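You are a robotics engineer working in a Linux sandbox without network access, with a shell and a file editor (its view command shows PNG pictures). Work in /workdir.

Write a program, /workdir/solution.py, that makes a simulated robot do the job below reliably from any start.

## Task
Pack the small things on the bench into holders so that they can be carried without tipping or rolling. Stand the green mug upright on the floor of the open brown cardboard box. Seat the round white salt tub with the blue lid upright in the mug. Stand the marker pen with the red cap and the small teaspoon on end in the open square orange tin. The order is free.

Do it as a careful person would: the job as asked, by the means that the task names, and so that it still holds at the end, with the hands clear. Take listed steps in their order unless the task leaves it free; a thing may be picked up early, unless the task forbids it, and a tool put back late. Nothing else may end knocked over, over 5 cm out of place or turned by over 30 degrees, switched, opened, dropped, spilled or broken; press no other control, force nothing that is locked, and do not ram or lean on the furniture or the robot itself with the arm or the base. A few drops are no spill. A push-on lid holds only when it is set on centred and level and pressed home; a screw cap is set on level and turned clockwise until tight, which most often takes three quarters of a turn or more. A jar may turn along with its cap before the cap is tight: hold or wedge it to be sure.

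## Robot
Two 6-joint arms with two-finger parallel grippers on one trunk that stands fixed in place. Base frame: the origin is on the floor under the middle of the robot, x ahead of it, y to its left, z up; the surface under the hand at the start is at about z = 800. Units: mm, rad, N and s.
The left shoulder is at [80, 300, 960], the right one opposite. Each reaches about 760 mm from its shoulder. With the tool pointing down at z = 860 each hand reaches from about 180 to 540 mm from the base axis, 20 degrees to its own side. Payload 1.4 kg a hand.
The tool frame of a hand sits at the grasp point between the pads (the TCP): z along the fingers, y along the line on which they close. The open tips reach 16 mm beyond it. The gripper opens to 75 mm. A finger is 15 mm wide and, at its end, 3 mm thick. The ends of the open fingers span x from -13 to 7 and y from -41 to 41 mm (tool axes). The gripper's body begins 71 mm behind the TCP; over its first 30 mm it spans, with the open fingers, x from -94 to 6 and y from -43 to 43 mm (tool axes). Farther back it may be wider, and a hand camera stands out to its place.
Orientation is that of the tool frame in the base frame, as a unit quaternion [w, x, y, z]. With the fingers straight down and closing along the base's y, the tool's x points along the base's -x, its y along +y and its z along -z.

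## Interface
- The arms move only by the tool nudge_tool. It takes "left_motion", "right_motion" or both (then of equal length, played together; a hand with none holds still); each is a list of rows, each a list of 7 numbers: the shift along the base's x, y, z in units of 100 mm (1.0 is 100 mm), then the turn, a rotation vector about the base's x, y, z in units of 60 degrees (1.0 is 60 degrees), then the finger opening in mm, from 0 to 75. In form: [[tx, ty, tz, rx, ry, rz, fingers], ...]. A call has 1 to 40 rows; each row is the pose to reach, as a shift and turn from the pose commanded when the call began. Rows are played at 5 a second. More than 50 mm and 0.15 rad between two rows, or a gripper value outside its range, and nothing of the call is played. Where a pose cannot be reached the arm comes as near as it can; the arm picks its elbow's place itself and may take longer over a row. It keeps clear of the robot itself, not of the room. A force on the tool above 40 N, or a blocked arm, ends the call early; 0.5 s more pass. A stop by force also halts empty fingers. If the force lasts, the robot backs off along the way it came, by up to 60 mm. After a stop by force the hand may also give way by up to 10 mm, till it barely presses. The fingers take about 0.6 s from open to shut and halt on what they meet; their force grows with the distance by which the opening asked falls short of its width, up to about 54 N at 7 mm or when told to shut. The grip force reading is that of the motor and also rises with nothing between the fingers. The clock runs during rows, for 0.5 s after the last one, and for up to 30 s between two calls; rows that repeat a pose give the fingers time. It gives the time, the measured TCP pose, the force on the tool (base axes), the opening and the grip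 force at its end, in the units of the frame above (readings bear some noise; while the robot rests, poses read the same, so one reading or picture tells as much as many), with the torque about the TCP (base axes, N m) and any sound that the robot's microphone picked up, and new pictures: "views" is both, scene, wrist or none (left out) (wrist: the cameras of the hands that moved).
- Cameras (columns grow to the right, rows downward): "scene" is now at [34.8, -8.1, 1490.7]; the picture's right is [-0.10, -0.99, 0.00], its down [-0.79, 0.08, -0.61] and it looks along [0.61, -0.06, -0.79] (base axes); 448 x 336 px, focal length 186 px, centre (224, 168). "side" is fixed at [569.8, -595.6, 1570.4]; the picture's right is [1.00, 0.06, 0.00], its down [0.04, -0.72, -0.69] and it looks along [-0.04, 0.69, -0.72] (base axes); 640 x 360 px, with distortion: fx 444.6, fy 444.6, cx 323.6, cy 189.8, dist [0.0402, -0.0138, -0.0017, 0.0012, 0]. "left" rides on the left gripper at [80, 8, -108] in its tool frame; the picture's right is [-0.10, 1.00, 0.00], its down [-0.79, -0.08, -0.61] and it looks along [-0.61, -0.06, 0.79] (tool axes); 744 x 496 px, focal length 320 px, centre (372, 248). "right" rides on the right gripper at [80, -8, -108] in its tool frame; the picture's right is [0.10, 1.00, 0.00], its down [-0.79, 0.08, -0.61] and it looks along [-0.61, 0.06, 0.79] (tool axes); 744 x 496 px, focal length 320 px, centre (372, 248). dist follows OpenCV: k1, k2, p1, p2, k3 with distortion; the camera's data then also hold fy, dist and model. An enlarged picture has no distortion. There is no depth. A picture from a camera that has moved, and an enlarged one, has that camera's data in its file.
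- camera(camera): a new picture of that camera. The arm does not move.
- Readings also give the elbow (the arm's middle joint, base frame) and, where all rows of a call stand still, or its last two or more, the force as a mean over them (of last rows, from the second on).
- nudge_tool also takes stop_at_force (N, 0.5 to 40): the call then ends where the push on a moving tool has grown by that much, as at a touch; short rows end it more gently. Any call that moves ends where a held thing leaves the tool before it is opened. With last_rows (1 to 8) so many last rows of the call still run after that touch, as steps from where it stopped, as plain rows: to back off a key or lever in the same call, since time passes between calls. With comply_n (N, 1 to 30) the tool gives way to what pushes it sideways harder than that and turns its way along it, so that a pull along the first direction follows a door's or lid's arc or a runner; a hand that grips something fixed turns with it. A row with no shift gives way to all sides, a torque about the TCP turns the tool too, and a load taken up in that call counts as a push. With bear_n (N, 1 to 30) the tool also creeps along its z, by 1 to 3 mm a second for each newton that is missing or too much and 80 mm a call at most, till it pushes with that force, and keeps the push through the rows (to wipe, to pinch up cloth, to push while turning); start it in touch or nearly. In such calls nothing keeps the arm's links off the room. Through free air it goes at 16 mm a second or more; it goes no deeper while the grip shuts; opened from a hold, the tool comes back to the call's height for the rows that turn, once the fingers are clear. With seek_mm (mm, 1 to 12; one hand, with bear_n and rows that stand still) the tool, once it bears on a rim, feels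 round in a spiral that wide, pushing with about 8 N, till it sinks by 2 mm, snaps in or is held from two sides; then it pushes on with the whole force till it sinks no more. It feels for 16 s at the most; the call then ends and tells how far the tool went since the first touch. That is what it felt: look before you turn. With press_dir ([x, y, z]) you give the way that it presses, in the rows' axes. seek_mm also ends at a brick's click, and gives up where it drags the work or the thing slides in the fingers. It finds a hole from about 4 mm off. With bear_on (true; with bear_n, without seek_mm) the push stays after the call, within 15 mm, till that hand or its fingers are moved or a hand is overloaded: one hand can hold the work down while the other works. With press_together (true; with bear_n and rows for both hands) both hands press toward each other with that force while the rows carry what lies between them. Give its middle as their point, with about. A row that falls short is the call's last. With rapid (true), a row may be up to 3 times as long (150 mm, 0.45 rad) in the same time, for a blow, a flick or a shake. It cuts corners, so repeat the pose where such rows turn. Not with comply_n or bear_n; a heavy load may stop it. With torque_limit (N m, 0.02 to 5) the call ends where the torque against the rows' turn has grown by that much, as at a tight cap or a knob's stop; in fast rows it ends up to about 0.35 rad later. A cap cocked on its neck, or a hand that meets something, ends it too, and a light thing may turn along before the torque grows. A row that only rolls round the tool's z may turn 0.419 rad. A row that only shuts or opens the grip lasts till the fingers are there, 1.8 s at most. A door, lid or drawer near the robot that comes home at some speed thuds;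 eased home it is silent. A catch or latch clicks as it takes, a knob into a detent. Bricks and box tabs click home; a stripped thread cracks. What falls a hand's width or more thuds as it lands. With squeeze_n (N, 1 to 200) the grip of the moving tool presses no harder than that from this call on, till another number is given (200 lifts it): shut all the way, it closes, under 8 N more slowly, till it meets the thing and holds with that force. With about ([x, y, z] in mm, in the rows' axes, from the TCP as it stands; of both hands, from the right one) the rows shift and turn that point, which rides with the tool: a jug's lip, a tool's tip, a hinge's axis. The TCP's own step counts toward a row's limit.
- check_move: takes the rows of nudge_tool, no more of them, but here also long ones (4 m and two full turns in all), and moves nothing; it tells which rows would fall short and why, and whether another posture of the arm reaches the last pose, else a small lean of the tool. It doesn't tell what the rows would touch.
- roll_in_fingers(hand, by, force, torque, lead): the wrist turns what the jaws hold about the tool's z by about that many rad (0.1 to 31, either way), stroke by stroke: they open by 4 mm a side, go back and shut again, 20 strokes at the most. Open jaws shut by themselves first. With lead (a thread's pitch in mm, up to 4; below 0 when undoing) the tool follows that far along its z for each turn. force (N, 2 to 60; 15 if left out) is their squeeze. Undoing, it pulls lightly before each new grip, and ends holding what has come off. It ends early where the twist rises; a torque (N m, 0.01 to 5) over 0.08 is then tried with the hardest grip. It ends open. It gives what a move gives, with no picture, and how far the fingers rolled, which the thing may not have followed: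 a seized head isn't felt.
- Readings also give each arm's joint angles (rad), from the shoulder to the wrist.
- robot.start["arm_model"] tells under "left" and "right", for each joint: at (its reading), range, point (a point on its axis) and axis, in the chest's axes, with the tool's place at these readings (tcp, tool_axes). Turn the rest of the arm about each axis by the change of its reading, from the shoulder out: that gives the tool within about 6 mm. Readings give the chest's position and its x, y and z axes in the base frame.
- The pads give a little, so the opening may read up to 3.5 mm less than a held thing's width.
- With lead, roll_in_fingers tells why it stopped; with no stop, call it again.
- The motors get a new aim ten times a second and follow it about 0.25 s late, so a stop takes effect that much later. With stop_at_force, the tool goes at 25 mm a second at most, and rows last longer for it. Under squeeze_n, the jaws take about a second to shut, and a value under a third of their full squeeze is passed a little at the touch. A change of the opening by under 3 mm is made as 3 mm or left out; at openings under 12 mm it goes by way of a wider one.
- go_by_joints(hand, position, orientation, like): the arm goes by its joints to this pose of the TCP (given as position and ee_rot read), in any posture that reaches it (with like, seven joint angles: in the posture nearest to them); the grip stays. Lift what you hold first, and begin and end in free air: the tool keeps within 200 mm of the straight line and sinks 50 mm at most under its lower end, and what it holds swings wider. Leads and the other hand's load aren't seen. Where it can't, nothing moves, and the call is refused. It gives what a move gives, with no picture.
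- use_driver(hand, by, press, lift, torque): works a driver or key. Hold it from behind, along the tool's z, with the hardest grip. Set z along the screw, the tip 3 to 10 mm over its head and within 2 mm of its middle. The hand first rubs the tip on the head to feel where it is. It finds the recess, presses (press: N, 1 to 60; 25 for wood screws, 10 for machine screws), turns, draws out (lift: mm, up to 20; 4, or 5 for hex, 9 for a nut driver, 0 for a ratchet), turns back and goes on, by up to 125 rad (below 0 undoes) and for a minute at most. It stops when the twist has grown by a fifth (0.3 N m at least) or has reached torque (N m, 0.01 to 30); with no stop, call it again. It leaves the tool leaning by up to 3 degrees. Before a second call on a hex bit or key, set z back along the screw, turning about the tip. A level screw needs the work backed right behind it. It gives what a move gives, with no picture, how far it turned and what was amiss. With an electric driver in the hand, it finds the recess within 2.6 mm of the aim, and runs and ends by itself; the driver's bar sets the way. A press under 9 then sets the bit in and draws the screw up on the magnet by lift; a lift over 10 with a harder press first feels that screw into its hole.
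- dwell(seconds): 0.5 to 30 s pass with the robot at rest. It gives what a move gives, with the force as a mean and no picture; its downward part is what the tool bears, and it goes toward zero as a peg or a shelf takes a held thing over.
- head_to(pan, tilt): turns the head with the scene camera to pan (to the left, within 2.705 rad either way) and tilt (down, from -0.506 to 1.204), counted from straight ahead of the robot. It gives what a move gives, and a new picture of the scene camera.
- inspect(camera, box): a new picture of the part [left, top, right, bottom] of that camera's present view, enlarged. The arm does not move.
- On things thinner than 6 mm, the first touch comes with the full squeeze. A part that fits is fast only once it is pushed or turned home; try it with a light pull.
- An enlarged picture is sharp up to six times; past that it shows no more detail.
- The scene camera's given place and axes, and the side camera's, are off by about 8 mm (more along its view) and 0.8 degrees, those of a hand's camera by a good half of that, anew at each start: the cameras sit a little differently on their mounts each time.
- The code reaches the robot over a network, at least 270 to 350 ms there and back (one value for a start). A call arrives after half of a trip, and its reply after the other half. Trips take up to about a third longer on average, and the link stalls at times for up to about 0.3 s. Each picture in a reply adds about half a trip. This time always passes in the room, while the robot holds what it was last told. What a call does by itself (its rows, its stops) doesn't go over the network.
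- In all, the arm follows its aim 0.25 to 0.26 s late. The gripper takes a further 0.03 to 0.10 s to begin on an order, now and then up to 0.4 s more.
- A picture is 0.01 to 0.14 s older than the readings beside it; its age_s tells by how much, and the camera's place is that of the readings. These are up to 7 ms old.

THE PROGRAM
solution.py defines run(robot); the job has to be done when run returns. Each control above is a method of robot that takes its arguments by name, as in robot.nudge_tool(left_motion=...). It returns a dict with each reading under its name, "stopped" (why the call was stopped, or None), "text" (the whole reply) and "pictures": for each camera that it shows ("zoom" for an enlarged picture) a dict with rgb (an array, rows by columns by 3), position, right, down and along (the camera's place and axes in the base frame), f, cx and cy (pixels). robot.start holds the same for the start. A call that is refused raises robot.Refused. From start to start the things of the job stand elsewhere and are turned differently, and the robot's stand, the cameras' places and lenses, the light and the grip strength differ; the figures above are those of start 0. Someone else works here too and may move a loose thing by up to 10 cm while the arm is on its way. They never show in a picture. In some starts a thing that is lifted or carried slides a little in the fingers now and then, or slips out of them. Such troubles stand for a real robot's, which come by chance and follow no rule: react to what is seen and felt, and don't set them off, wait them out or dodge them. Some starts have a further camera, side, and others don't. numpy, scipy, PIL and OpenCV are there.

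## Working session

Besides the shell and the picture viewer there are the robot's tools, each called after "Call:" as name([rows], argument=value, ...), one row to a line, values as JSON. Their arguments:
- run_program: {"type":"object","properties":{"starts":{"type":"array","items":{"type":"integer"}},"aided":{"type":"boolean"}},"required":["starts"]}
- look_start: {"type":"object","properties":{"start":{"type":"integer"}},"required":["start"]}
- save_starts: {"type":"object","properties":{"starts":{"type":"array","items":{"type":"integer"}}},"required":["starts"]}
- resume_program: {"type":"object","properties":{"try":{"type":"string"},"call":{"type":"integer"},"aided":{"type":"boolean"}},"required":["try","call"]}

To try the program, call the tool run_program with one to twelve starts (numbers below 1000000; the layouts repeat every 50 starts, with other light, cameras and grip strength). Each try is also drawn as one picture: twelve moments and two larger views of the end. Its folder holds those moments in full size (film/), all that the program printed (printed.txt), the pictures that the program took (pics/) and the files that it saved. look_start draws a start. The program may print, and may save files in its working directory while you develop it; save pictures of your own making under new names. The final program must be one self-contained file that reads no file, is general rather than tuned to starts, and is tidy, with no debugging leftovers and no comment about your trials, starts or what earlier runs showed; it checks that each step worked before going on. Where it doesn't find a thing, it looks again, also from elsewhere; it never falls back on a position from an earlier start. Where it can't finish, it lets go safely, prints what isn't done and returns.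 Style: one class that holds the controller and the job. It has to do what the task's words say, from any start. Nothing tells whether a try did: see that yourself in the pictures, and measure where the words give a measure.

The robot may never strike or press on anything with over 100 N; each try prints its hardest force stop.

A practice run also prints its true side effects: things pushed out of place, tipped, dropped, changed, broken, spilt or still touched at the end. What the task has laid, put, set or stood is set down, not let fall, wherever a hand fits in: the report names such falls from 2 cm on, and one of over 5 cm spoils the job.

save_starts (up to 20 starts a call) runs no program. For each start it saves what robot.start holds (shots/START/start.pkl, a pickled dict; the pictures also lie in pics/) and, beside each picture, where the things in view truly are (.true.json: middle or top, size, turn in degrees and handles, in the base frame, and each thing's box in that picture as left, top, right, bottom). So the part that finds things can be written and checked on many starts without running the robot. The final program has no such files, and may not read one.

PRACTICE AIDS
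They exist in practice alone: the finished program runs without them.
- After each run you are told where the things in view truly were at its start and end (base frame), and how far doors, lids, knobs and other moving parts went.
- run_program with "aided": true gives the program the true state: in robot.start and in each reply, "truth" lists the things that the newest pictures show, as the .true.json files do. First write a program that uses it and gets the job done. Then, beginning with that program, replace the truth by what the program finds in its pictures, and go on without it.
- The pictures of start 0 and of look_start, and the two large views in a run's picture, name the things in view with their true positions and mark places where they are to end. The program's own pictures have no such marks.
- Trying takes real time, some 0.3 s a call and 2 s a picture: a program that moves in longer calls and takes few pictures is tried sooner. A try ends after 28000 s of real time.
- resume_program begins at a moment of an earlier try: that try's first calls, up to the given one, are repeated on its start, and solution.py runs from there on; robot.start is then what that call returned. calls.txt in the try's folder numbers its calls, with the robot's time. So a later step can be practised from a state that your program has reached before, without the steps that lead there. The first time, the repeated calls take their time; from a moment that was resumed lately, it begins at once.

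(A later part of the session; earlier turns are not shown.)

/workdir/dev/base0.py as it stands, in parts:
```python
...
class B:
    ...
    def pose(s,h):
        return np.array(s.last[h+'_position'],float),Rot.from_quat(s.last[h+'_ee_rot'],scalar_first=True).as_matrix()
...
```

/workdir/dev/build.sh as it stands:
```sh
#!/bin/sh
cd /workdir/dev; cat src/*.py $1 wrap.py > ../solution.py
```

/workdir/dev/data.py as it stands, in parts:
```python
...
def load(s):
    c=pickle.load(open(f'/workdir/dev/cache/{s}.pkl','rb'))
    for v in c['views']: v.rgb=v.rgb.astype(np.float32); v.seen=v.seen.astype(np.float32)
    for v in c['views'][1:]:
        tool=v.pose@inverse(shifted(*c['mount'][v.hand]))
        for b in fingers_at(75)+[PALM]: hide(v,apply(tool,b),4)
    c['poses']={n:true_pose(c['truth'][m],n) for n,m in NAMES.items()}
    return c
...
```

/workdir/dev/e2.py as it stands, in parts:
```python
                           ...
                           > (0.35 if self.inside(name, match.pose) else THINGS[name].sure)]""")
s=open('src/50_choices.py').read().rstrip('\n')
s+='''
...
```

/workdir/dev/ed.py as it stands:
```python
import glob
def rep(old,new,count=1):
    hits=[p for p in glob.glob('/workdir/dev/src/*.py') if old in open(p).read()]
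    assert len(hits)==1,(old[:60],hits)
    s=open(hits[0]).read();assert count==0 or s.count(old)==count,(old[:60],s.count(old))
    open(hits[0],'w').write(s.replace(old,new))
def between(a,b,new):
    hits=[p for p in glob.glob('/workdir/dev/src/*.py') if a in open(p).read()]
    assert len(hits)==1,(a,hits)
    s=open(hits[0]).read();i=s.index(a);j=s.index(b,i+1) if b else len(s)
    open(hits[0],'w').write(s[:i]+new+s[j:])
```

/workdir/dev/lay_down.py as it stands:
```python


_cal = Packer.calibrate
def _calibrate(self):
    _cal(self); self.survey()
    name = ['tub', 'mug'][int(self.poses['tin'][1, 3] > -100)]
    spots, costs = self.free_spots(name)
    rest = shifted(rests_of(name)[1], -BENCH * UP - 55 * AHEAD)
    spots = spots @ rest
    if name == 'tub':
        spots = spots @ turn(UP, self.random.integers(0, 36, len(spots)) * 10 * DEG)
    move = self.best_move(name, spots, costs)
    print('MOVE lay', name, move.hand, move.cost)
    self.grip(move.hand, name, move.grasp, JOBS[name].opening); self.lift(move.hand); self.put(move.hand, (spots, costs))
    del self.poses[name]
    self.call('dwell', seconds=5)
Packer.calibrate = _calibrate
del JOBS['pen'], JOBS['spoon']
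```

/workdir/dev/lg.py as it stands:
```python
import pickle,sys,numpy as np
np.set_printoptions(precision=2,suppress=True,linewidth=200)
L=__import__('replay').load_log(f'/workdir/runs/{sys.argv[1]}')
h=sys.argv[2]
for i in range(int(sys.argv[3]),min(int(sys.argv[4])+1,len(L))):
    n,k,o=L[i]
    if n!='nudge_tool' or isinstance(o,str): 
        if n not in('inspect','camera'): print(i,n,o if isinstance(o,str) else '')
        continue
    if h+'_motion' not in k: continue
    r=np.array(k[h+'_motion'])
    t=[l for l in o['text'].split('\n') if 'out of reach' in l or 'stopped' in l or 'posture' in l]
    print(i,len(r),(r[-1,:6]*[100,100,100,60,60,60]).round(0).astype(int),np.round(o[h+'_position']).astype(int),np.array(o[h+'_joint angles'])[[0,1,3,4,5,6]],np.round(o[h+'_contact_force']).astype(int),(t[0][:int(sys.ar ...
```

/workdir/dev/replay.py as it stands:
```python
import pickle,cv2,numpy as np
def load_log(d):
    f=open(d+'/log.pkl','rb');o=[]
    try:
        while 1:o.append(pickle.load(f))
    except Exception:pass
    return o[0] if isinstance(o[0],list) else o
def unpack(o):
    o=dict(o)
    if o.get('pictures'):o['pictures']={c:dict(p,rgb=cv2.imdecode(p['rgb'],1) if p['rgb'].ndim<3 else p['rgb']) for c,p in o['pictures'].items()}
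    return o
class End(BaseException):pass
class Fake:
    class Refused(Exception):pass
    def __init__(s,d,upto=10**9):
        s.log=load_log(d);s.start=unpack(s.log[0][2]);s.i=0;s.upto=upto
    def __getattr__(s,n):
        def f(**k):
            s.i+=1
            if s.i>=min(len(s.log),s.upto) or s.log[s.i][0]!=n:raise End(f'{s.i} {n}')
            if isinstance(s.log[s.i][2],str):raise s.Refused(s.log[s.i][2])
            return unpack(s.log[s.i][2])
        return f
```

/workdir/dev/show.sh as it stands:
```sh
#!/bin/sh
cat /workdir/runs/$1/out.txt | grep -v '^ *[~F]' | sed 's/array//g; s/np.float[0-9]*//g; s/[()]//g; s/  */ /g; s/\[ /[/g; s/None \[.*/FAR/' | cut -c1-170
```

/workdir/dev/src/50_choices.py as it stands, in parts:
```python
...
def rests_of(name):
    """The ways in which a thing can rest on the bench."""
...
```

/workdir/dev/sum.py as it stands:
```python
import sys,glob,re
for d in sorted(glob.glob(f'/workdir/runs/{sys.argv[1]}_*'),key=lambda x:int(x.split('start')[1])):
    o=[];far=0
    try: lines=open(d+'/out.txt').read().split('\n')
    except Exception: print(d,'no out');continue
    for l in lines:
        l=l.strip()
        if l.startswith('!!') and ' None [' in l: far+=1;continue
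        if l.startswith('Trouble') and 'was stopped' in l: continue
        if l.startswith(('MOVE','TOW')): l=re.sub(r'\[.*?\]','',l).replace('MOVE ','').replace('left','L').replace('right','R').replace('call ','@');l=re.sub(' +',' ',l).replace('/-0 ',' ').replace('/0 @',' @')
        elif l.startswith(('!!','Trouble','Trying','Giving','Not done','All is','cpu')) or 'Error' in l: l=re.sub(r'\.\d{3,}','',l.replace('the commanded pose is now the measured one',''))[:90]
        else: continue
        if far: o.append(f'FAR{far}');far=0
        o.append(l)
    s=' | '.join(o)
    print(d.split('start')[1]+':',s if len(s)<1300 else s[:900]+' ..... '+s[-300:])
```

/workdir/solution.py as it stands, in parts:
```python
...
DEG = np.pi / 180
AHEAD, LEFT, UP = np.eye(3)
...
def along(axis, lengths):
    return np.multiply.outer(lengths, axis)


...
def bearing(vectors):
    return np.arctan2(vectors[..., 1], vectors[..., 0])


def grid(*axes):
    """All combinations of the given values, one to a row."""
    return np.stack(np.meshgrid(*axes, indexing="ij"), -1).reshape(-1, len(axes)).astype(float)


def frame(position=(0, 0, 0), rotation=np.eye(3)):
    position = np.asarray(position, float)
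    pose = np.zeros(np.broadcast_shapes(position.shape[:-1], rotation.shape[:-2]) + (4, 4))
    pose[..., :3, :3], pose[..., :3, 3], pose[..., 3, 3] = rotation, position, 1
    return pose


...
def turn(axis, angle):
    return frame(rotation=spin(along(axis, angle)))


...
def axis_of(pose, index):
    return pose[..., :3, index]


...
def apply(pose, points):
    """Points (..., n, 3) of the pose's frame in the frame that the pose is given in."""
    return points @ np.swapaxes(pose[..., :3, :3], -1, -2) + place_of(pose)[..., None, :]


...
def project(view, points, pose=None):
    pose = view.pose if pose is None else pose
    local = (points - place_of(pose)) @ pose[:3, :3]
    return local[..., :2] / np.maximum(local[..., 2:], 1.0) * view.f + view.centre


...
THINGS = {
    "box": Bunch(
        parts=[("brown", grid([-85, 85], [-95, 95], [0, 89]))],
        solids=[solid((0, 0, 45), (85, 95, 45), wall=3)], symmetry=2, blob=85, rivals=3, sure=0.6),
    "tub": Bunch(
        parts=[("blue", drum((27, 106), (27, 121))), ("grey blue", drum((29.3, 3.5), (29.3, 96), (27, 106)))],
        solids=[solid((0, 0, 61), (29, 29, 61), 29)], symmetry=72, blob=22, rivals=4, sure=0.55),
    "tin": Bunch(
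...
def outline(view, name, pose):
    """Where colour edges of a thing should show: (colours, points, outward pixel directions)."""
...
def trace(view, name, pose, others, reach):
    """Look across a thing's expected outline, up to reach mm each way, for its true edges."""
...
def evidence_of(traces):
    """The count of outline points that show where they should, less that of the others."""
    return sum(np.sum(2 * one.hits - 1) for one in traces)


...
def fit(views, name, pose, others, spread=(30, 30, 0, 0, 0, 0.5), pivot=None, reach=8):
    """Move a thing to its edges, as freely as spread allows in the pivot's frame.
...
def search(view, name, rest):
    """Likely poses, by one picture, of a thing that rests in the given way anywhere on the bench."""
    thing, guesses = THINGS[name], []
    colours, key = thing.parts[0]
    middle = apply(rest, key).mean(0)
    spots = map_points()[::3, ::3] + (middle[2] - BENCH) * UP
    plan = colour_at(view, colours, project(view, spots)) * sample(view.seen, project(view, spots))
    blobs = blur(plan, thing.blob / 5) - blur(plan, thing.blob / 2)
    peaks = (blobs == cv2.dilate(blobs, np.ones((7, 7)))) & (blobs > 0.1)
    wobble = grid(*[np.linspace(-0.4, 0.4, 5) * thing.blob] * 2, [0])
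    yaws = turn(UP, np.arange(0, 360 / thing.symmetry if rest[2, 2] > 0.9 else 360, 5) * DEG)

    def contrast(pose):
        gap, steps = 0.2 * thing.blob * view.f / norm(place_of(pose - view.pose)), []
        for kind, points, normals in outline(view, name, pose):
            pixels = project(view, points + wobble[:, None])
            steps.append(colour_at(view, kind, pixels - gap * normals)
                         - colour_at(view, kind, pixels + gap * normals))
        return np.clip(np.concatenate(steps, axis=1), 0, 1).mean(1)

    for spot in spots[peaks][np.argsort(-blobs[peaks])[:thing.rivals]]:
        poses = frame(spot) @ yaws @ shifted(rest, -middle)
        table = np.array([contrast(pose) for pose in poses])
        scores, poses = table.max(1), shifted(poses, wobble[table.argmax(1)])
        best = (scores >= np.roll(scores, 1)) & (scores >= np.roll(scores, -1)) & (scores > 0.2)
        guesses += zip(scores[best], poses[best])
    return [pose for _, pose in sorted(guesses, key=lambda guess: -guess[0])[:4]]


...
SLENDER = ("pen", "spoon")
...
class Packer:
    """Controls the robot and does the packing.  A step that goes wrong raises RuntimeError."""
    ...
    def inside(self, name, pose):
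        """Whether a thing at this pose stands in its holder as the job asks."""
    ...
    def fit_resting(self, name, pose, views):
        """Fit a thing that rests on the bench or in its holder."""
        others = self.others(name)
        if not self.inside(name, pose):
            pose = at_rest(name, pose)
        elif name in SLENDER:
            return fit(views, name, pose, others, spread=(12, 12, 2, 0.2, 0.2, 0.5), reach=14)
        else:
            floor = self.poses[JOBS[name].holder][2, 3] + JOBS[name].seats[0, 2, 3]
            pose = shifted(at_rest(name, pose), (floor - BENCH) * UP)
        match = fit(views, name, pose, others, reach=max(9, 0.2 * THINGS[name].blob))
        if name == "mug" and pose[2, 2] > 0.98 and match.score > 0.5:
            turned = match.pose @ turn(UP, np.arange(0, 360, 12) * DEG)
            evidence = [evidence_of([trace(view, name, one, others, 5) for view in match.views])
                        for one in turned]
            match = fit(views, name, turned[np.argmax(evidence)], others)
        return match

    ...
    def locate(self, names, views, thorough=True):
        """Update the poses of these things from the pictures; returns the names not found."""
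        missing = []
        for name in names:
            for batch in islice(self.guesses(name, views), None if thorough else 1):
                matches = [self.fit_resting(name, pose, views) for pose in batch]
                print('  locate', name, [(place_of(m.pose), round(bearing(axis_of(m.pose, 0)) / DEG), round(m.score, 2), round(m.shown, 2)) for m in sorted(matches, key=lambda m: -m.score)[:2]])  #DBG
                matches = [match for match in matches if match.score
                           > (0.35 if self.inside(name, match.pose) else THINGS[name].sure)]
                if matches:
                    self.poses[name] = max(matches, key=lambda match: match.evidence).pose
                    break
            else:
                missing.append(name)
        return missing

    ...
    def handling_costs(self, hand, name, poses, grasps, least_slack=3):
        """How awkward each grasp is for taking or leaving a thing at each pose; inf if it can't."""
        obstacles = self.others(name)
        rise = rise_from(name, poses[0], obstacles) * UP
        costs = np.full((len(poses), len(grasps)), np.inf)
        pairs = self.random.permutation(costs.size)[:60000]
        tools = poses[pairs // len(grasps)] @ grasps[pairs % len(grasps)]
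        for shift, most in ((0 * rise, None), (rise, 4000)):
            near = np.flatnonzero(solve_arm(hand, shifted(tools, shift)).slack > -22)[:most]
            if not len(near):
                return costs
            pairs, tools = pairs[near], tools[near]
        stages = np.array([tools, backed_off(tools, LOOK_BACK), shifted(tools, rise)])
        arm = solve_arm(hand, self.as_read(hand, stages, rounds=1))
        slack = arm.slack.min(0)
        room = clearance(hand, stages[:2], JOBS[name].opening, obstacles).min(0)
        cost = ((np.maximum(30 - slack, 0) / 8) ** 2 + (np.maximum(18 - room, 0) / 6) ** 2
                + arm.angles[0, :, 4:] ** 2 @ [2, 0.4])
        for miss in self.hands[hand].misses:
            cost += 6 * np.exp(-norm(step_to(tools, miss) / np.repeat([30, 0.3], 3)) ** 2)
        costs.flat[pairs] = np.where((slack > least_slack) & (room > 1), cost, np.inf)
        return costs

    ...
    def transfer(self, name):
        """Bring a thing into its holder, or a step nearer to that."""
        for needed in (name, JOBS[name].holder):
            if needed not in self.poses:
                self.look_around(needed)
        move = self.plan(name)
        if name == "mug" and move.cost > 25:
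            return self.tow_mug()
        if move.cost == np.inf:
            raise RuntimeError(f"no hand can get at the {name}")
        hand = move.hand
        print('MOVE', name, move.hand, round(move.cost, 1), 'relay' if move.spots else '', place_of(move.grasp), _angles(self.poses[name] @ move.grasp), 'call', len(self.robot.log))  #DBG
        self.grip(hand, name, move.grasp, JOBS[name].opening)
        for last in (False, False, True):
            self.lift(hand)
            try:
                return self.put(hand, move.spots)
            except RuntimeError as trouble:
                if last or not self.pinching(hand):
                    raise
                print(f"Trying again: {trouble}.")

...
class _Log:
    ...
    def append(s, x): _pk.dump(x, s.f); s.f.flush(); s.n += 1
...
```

View /tmp/a.png

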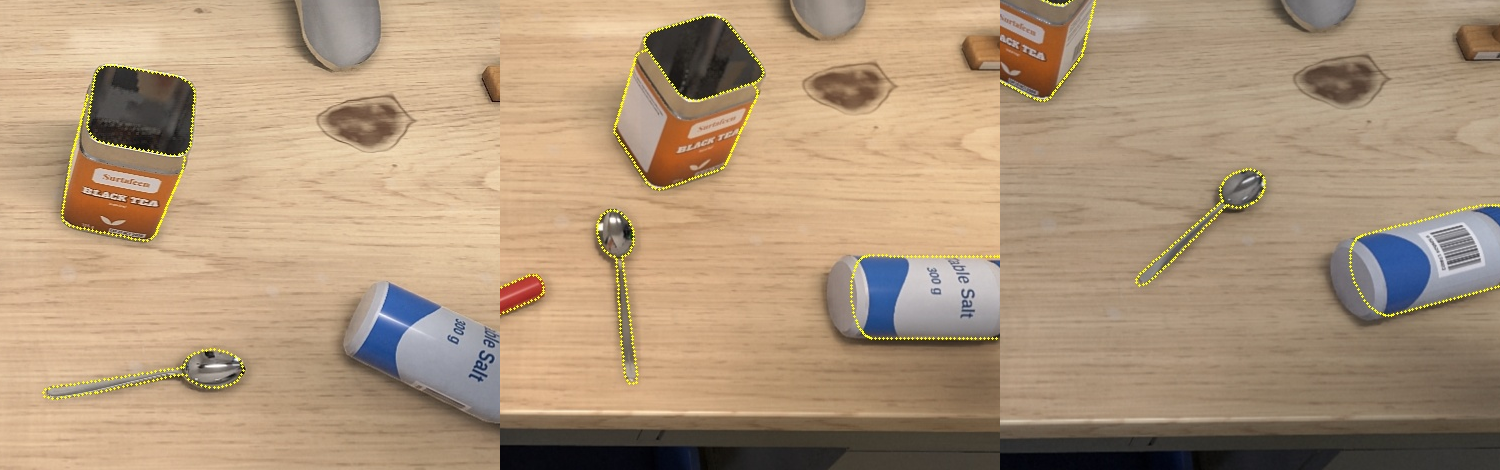

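```bash
cd /workdir/dev && cat > cap.py <<'E'
import sys,importlib.util,io,contextlib,os
from replay import *
for a in sys.argv[1:]:
    run,at=a.split(':');d='/workdir/runs/'+run
    spec=importlib.util.spec_from_file_location('s',d+'/solution.py');S=importlib.util.module_from_spec(spec);spec.loader.exec_module(S)
    r=Fake(d); S.Packer.dump=lambda *a,**k:None
    f=S.Packer.locate
    def g(self,names,views,thorough=True):
        if r.i>=int(at) and thorough:
            pickle.dump(([dict(camera=v.camera,rgb=v.rgb.astype(np.uint8),seen=v.seen.astype(np.uint8),pose=v.pose,f=v.f,centre=v.centre,wood=v.wood,doubt=v.doubt) for v in views],self.poses,list(names)),open(f'/tmp/cap_{run}_{at}.pkl','wb'));raise End('ok')
        return f(self,names,views,thorough)
    S.Packer.locate=g
    with contextlib.redirect_stdout(io.StringIO()):
        try: S.Packer(r).run()
        except End as e: print(a,e,r.i,file=sys.stderr)
E
cat > captest.py <<'E'
import sys,glob,pickle,time;sys.path.insert(0,'/workdir')
from solution import *
np.set_printoptions(precision=0,suppress=True);ims=[]
for f in sorted(glob.glob(f'/tmp/cap_{sys.argv[1]}*.pkl')):
    vs,poses,names=pickle.load(open(f,'rb'))
    vs=[Bunch(**{**v,'colours':{},'rgb':v['rgb'].astype(np.float32),'seen':v['seen'].astype(np.float32)}) for v in vs]
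    j=Packer.__new__(Packer);j.poses=poses;t=time.time();print(f,j.locate(names,vs),round(time.time()-t))
    for n in names:
        if n not in j.poses: continue
        v=vs[0];im=np.ascontiguousarray(v.rgb.astype(np.uint8)[...,::-1]);P=project(v,np.concatenate([p for _,p,_ in outline(v,n,j.poses[n])]))
        for q in P:cv2.circle(im,tuple(q.round().astype(int).tolist()),1,(0,255,255),-1)
        ims.append(cv2.getRectSubPix(im,(270,250),tuple(P.mean(0))))
cv2.imwrite('/tmp/a.png',np.hstack(ims))
E
cat > e5.py <<'E'
from ed import *
between('''        if name == "mug" and pose[2, 2] > 0.98 and match.score''','        return match','''        if name in ("mug", "tub") and match.score > 0.35:
            alike = look_alikes(name, match.pose)
            evidence = [evidence_of([trace(view, name, one, others, 5) for view in match.views])
                        for one in alike]
            match = fit(views, name, alike[np.argmax(evidence)], others)
''')
s=open('src/50_choices.py').read().rstrip('\n')
s+='''


def look_alikes(name, pose):
    """Poses of a round thing that are easily mistaken for this one: turned, slid or end for end."""
    if pose[2, 2] > 0.9:
        return pose @ turn(UP, np.arange(0, 360 / THINGS[name].symmetry, 12) * DEG)
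    centre = THINGS[name].solids[0].centre
    flip, slid = grid([0, np.pi], np.arange(-28, 29, 4)).T
    places = (frame(apply(pose, centre[None]) * [1, 1, 0]) @ turn(UP, bearing(axis_of(pose, 2)) + flip)
              @ frame(along(AHEAD, slid - centre[2])))
    return np.concatenate([places @ rest for rest in rests_of(name)[1:]])


'''
open('src/50_choices.py','w').write(s)
rep('''    colours, key = thing.parts[0]
''','''    colours, key = thing.parts[1 if name == "mug" and rest[2, 2] < 0.9 else 0]
''')
rep('''                matches = [match for match in matches if match.score
                           > (0.35 if self.inside(name, match.pose) else THINGS[name].sure)]
''','''                matches = [match for match in matches if match.score > THINGS[name].sure
                           or name in SLENDER and self.inside(name, match.pose) and match.score > 0.35]
''')
rep('rivals=4, sure=0.55','rivals=4, sure=0.6')
rep('''        if name == "mug" and move.cost > 25:''','''        if name == "mug" and self.poses[name][2, 2] > 0.9 and move.cost > 25:''')
rep('''+ arm.angles[0, :, 4:] ** 2 @ [2, 0.4])''','''+ arm.angles[0, :, 4:] ** 2 @ [2, 0.4] + 30 * tools[:, 2, 1] ** 4)''')
E
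python3 e5.py; ./build.sh; (python3 cap.py 026_start59:110 026_start62:110 026_start68:110 & python3 cap.py 026_start69:100 026_start76:100; wait); python3 captest.py 026 | sed 's/array//g; s/np.float[0-9]*//g; s/[()]//g' | grep -B1 cap_
```

```text
  locate spoon [[ 327., -184.,  800.], -83, 0.96, 2.0]
/tmp/cap_026_start59_110.pkl [] 2
--
  locate spoon [[ 391., -176.,  800.], -1, 0.86, 2.35]
/tmp/cap_026_start62_110.pkl [] 2
--
  locate spoon [[ 451., -242.,  800.], -49, 0.9, 2.0]
/tmp/cap_026_start68_110.pkl [] 3
--
  locate spoon [[ 361., -218.,  800.], 80, 0.85, 2.0]
/tmp/cap_026_start69_100.pkl [] 11
--
  locate spoon [[ 374., -121.,  800.], 63, 0.89, 2.74]
/tmp/cap_026_start76_100.pkl [] 12026_start59:110 ok 122
026_start69:100 ok 126
026_start62:110 ok 123
026_start76:100 ok 122
026_start68:110 ok 127
```

```bash
cd /workdir/dev && sed -i "s/        if n not in j.poses: continue/        if n not in j.poses or j.poses[n][2,2]>0.9: continue/" captest.py && python3 captest.py 026 | sed 's/array//g; s/np.float[0-9]*//g; s/[()]//g' | grep -E "(829|839)\.\], [-0-9]*, 0\.[5-9]"
```

```text
  locate tub [[ 365., -336.,  829.], -120, 0.74, 2.0, [215., 557., 800.], 5, 0.19, 1.82]
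  locate tub [[ 376., -328.,  829.], -90, 0.77, 2.0, [247., -48., 829.], -90, 0.29, 2.33]
  locate tub [[ 392., -332.,  829.], -75, 0.78, 2.0, [246., -43., 829.], -89, 0.4, 2.39]
  locate mug [[485., 352., 839.], 50, 0.88, 2.1, [485., 352., 839.], 50, 0.88, 2.1]
  locate mug [[ 550., -282.,  839.], 131, 0.83, 2.51, [ 550., -282.,  839.], 131, 0.83, 2.51]
```

View /tmp/a.png

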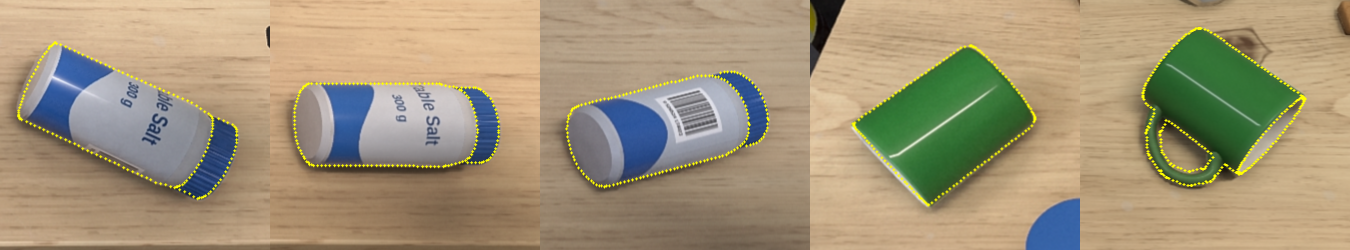

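```bash
cd /workdir/dev && ./build.sh lay_down.py
```

```text
(no output)
```

Call:
run_program(starts=[59,69,76])

```text
start 59: the program ran to its end; ended at 255 s after 166 calls; force stops 1, the hardest at 42 N; side effects: spoon is still touched; picture: runs/027_start59/film.png
truly, at the start (base frame, mm): mug middle [483.0, 4.0, 847.0], turned 72.0 degrees; bag box top [538.0, 223.0, 804.0], turned 60.0 degrees; salt tub middle [328.0, 185.0, 861.0], turned -29.0 degrees; marker pen middle [331.0, 44.0, 809.0], turned -60.0 degrees; black tea tin middle [476.0, -180.0, 856.0], turned -104.0 degrees; teaspoon middle [321.0, -181.0, 807.0], turned -84.0 degrees; box for folded bags middle [538.0, 223.0, 845.0], turned 60.0 degrees; rubber stamp middle [580.0, -540.0, 839.0], turned -90.0 degrees; left packing bench drawer middle [573.0, 138.0, 672.0], slid to 0.0 (shut 0.0, open 620.0); flour scoop middle [710.0, -395.0, 821.0], turned 0.0 degrees; lid middle [730.0, -230.0, 809.0], turned -90.0 degrees; ink pad middle [590.0, -670.0, 808.0], turned -90.0 degrees
truly, at the end (base frame, mm): mug middle [483.0, 4.0, 847.0], turned 72.0 degrees; bag box top [538.0, 223.0, 804.0], turned 60.0 degrees; salt tub middle [327.0, -338.0, 829.0], turned 164.0 degrees; marker pen middle [331.0, 44.0, 809.0], turned -60.0 degrees; black tea tin middle [476.0, -180.0, 856.0], turned -103.0 degrees; teaspoon middle [313.0, -180.0, 807.0], turned -77.0 degrees; rubber stamp middle [580.0, -540.0, 839.0], turned -90.0 degrees; box for folded bags middle [538.0, 223.0, 845.0], turned 60.0 degrees; flour scoop middle [710.0, -395.0, 821.0], turned 0.0 degrees; lid middle [730.0, -230.0, 809.0], turned -90.0 degrees
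truly, parts that move: left packing bench drawer slides from 0 (shut) to 620 (open) mm: 0 at the start, 0 to 0 on the way, 0 at the end; price checker switch turns from -7 (shut) to 7 (open) degrees: -7 at the start, -7 to -7 on the way, -7 at the end; right packing bench drawer slides from 0 (shut) to 620 (open) mm: 0 at the start, 0 to 0 on the way, 0 at the end

start 69: the program ran to its end; ended at 517 s after 381 calls; force stops 4, the hardest at 42 N; side effects: mug tipped; picture: runs/027_start69/film.png
truly, at the start (base frame, mm): mug middle [687.0, -35.0, 847.0], turned -61.0 degrees; bag box top [644.0, 210.0, 804.0], turned 64.0 degrees; salt tub middle [319.0, 235.0, 861.0], turned -179.0 degrees; marker pen middle [298.0, 89.0, 809.0], turned -122.0 degrees; black tea tin middle [500.0, -24.0, 856.0], turned 10.0 degrees; teaspoon middle [366.0, -217.0, 807.0], turned 80.0 degrees; box for folded bags middle [644.0, 210.0, 845.0], turned 64.0 degrees; lid middle [730.0, -280.0, 809.0], turned -90.0 degrees; rubber stamp middle [580.0, -590.0, 839.0], turned -90.0 degrees; left packing bench drawer middle [573.0, 88.0, 672.0], slid to 0.0 (shut 0.0, open 620.0)
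truly, at the end (base frame, mm): mug middle [432.0, 214.0, 831.0], turned 12.0 degrees; bag box top [644.0, 210.0, 804.0], turned 64.0 degrees; salt tub middle [313.0, 229.0, 861.0], turned 174.0 degrees; marker pen middle [298.0, 89.0, 809.0], turned -122.0 degrees; black tea tin middle [500.0, -24.0, 856.0], turned 10.0 degrees; teaspoon middle [366.0, -217.0, 807.0], turned 80.0 degrees; rubber stamp middle [580.0, -590.0, 839.0], turned -90.0 degrees; box for folded bags middle [644.0, 210.0, 845.0], turned 64.0 degrees
truly, parts that move: left packing bench drawer slides from 0 (shut) to 620 (open) mm: 0 at the start, 0 to 0 on the way, 0 at the end; price checker switch turns from -7 (shut) to 7 (open) degrees: -7 at the start, -7 to -7 on the way, -7 at the end

start 76: the program ran to its end; ended at 302 s after 217 calls; force stops 0; side effects: mug tipped; mug was let fall 4 cm into its place; picture: runs/027_start76/film.png
truly, at the start (base frame, mm): mug middle [675.0, -127.0, 847.0], turned -91.0 degrees; bag box top [620.0, 320.0, 804.0], turned 121.0 degrees; salt tub middle [355.0, 180.0, 861.0], turned -62.0 degrees; marker pen middle [537.0, 150.0, 809.0], turned -18.0 degrees; black tea tin middle [439.0, 2.0, 856.0], turned -178.0 degrees; teaspoon middle [378.0, -122.0, 807.0], turned 63.0 degrees; box for folded bags middle [620.0, 320.0, 845.0], turned 121.0 degrees; rubber stamp middle [630.0, -490.0, 839.0], turned -90.0 degrees; left packing bench drawer middle [623.0, 188.0, 672.0], slid to 0.0 (shut 0.0, open 620.0); flour scoop middle [760.0, -345.0, 821.0], turned 0.0 degrees; right packing bench drawer middle [623.0, -528.0, 672.0], slid to 0.0 (shut 0.0, open 620.0); ink pad middle [640.0, -620.0, 808.0], turned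 -90.0 degrees; lid middle [780.0, -180.0, 809.0], turned -90.0 degrees
truly, at the end (base frame, mm): mug middle [673.0, -71.0, 845.0], turned -81.0 degrees; bag box top [620.0, 320.0, 804.0], turned 121.0 degrees; salt tub middle [355.0, 180.0, 861.0], turned -62.0 degrees; marker pen middle [537.0, 150.0, 809.0], turned -18.0 degrees; black tea tin middle [439.0, 2.0, 856.0], turned -178.0 degrees; teaspoon middle [378.0, -122.0, 807.0], turned 63.0 degrees; lid middle [780.0, -180.0, 809.0], turned -90.0 degrees; flour scoop middle [760.0, -345.0, 821.0], turned 0.0 degrees; left packing bench drawer middle [623.0, 188.0, 672.0], slid to 0.0 (shut 0.0, open 620.0); box for folded bags middle [620.0, 320.0, 845.0], turned 121.0 degrees
truly, parts that move: left packing bench drawer slides from 0 (shut) to 620 (open) mm: 0 at the start, 0 to 0 on the way, 0 at the end; right packing bench drawer slides from 0 (shut) to 620 (open) mm: 0 at the start, 0 to 0 on the way, 0 at the end; price checker switch turns from -7 (shut) to 7 (open) degrees: -7 at the start, -7 to -7 on the way, -7 at the end
```

```bash
cd /workdir/dev && python3 sum.py 027 | cut -c1-700; ./build.sh
```

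```text
59: lay tub R 1.9908044694485807 | !! 83 stopped in row 1 (right hand): the held thing left the tool;  [] | FAR1 | lay tub R 9.76353847664291 | !! 166 stopped in row 1 (right hand): the force on the tool passed its limit at 42 N (the  | Not done: the mug is not in the box; the tub is not in the mug. | cpu 43 MB 328
69: lay mug L 10.031547095998746 | mug L 4.7 78/-32/-18 @131 | Trouble: the left hand cannot get to the mug. | mug L 4.3 78/-32/-18 @154 | Trouble: the left hand cannot get to the mug. | mug L 5.9 81/-32/-8 @183 | !! 199 stopped in row 1 (left hand): the force on the tool passed its limit at 40 N (the r | mug L 5.5 82/-40/-28 @211 | Trouble: the mug is not where it was. | mug L 2.6 122/-40/12 @273 | Trouble: the left arm has no clear way. | mug L 2.9 122/-40/-18 @283 | !! 302 stopped in row 1 (left hand): the force on the tool passed its limit at 42 N (the r | mug L 4.1 116/-40/-18 @315 | !! 334 stopped in row 1 (left hand): the force on the tool passed its limit at 40 N (the r | mug L 4.1 1
76: lay mug R 4.664047201990563 | !! 91 stopped in row 1 (right hand): the held thing left the tool;  [] | FAR1 | lay mug R 5.608832827269043 | !! 190 stopped in row 6 (right hand): the held thing left the tool;  [] | Not done: the mug is not in the box; the tub is not in the mug. | cpu 44 MB 337
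```

```bash
cd /workdir/dev && ./show.sh 027_start59 | grep -v -E "locate (box|tin|pen|spoon|mug)" | sed -n '/!! 83/,$p' | cut -c1-130 | head -24;  python3 lg.py 027_start59 right 153 167 0 | cut -c1-100; ./show.sh 027_start69 | sed -n '/call 131/,/call 211/p' | grep -v locate | cut -c1-110; python3 lg.py 027_start69 left 186 200 0 | cut -c1-100; ls ../runs/027_start59 ../runs/027_start69 | grep -E "v01[3-9].*take" | paste -sd' '
```

```text
!! 83 stopped in row 1 right hand: the held thing left the tool; the commanded pose is now the measured one []
Trouble: the right arm was stopped stopped in row 1 right hand: the held thing left the tool; the commanded pose is now the measur
!! 84 FAR
 locate tub [[216.4, 547. , 800. ], 4, 0.25, 0.85, [288.1, -326.4, 800. ], -1, 0.13, 1.0]
 locate tub [[483.2, -12.6, 807. ], 62, 0.04, 0.54, [483.2, -12.6, 807. ], -163, 0.04, 0.54]
 locate tub [[315.4, -397.9, 829. ], 74, 0.8, 1.0, [315.4, -397.9, 829. ], 74, 0.8, 1.0]
heights [-7.4 -6.4 -1.8 -2.8 -6.3 -5.3]
left mount [0.2 1.3 1.6] unmatched []
park anchor True
right mount [-2.4 -8.2 12.5] unmatched [[629.7, -146.8, 1029.5]]
park anchor True
 locate tub [[217.9, 556.1, 800. ], 0, 0.24, 0.86]
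 locate tub [[317.6, -398.2, 829. ], 73, 0.82, 1.0, [317.6, -398.2, 829. ], 73, 0.82, 1.0]
 locate tub [[317.6, -398.2, 829. ], 74, 0.77, 1.95]
MOVE lay tub right 9.76353847664291
 take look [7.4 -3.9 1. -0. -0. -0.3] 0.67 0.68 0.76
 take look [-0.7 -3. 1.2 -0. -0. 0.6] 0.62 0.69 0.73
 take look [-0.3 -5. 0.7 -0. -0. -0.2] 0.62 0.7 0.65
!! 166 stopped in row 1 right hand: the force on the tool passed its limit at 42 N the readings are from after the stop; the comma
Trouble: the right arm was stopped stopped in row 1 right hand: the force on the tool passed its limit at 42 N the readings are fr
Not done: the mug is not in the box; the tub is not in the mug.
cpu 43.366878767 MB 328
153 1 [1 1 2 0 0 0] [ 354 -280  838] [ 0.45  0.41  2.11  0.67  2.1  -0.71] [-3 -2  0] 
154 1 [ 3  2  1  0 -1  0] [ 355 -280  839] [ 0.45  0.41  2.11  0.67  2.11 -0.71] [-2  0 -2] 
155 1 [ 2  2  0  1 -1  0] [ 356 -279  839] [ 0.45  0.41  2.11  0.67  2.11 -0.7 ] [-1 -1  0] 
156 1 [ 2  0 -6  0  0  0] [ 361 -277  837] [ 0.45  0.41  2.11  0.64  2.11 -0.7 ] [-1 -1  2] 
157 1 [-2 -2 -5  0  1  0] [ 361 -278  835] [ 0.45  0.41  2.11  0.62  2.11 -0.71] [-1  2  2] 
158 1 [-3 -1 -3  0  1  0] [ 361 -277  834] [ 0.45  0.41  2.11  0.63  2.11 -0.71] [-2 -1  4] 
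159 1 [-3 -1 -3  0  1  0] [ 361 -277  834] [ 0.45  0.42  2.11  0.63  2.11 -0.71] [2 1 6] 
160 1 [-3 -1 -3  0  1  0] [ 362 -277  834] [ 0.45  0.42  2.11  0.63  2.11 -0.72] [0 3 8] 
162 1 [-2 -6 -8  0  0 -1] [ 362 -278  834] [ 0.45  0.42  2.11  0.62  2.11 -0.72] [ 1  8 15] 
163 1 [-2 -6 -8  0  0 -1] [ 362 -278  833] [ 0.45  0.41  2.12  0.62  2.1  -0.74] [-1 12 19] 
164 1 [-2 -6 -7  0  0 -1] [ 361 -279  833] [ 0.44  0.41  2.12  0.62  2.1  -0.74] [-5 15 26] 
165 1 [-1 -5 -7  0  0 -1] [ 359 -281  830] [ 0.44  0.42  2.12  0.62  2.1  -0.73] [-7 15 30] 
166 1 [ 1 -4 -4  0  0 -1] [ 355 -282  834] [ 0.43  0.41  2.11  0.66  2.09 -0.73] [0 0 3] 
MOVE mug left 4.7 [-17.7 30.9 85.4] 78/-32/-18 call 131
 take look [-0.2 -0.2 0.1 -0. 0. 0.4] 1.0 1.0 0.9
Trouble: the left hand cannot get to the mug.
MOVE mug left 4.3 [30.9 -17.7 85.4] 78/-32/-18 call 154
 take look [0.1 0. 0.6 -0. 0. -0.4] 0.94 0.98 0.9
 take look [0.2 -3.8 -0.3 -0. -0. -0. ] 0.97 0.96 0.86
Trouble: the left hand cannot get to the mug.
MOVE mug left 5.9 [-22.8 27.4 85.4] 81/-32/-8 call 183
 take look [-0.1 -0.1 0.5 0. 0. 0.3] 1.0 1.0 0.97
 take look [4.7 -12.1 -2.2 -0. -0. -0.2] 0.99 0.94 0.95
!! 199 stopped in row 1 left hand: the force on the tool passed its limit at 40 N the readings are from after 
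Trouble: the left arm was stopped stopped in row 1 left hand: the force on the tool passed its limit at 40 N t
MOVE mug left 5.5 [25.7 -25.4 86.6] 82/-40/-28 call 211
186 1 [ 0 -4 -9  0  0  0] [413 428 878] [-0.62  0.78  1.33  1.29  1.11  0.73] [1 4 6] 
187 1 [  0  -3 -10   0   0   0] [413 426 877] [-0.62  0.78  1.34  1.28  1.1   0.73] [-1  2  8] 
188 1 [  0  -1 -10   0   1   0] [414 425 875] [-0.62  0.79  1.34  1.28  1.09  0.73] [-6  2  9] 
189 1 [-1  0 -9  1  1 -1] [414 424 875] [-0.62  0.79  1.34  1.27  1.09  0.73] [-4  6 14] 
190 1 [  0  -2 -10   0   0   0] [414 424 874] [-0.62  0.79  1.35  1.27  1.09  0.73] [-3  6 16] 
191 1 [  0  -2 -10   0   0   0] [416 418 872] [-0.61  0.8   1.35  1.27  1.06  0.73] [-4  6 19] 
192 1 [ -1   1 -10   1   1   0] [416 418 872] [-0.61  0.8   1.35  1.27  1.06  0.73] [-1  9 21] 
193 1 [ -2   1 -10   1   1   0] [416 418 871] [-0.61  0.8   1.36  1.26  1.06  0.74] [-4  8 25] 
194 1 [ -1   1 -10   1   1  -1] [416 418 870] [-0.61  0.8   1.36  1.25  1.06  0.74] [-3  8 26] 
196 1 [ 1 -3 -9  1  0  0] [416 416 869] [-0.61  0.8   1.37  1.25  1.06  0.74] [-6 12 30] 
197 1 [ 1 -3 -9  1  0  0] [415 415 866] [-0.61  0.8   1.37  1.25  1.06  0.75] [-6 14 34] 
198 1 [  1  -3 -10   1   0  -1] [415 415 864] [-0.6   0.81  1.37  1.25  1.06  0.75] [-6 16 36] 
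199 1 [ 1 -3 -9  1  0  0] [414 406 879] [-0.6   0.79  1.37  1.3   1.01  0.74] [1 1 2] 
200 8 [-4 22 67  0  0  0] [417 436 928] [-0.65  0.79  1.15  1.49  1.06  0.7 ] [-2 -3 -2] 
v0145_take_right.jpg v0151_take_right.jpg v0162_take_right.jpg v0133_take_left.jpg v0156_take_left.jpg v0167_take_left.jpg v0185_take_left.jpg v0196_take_left.jpg
```

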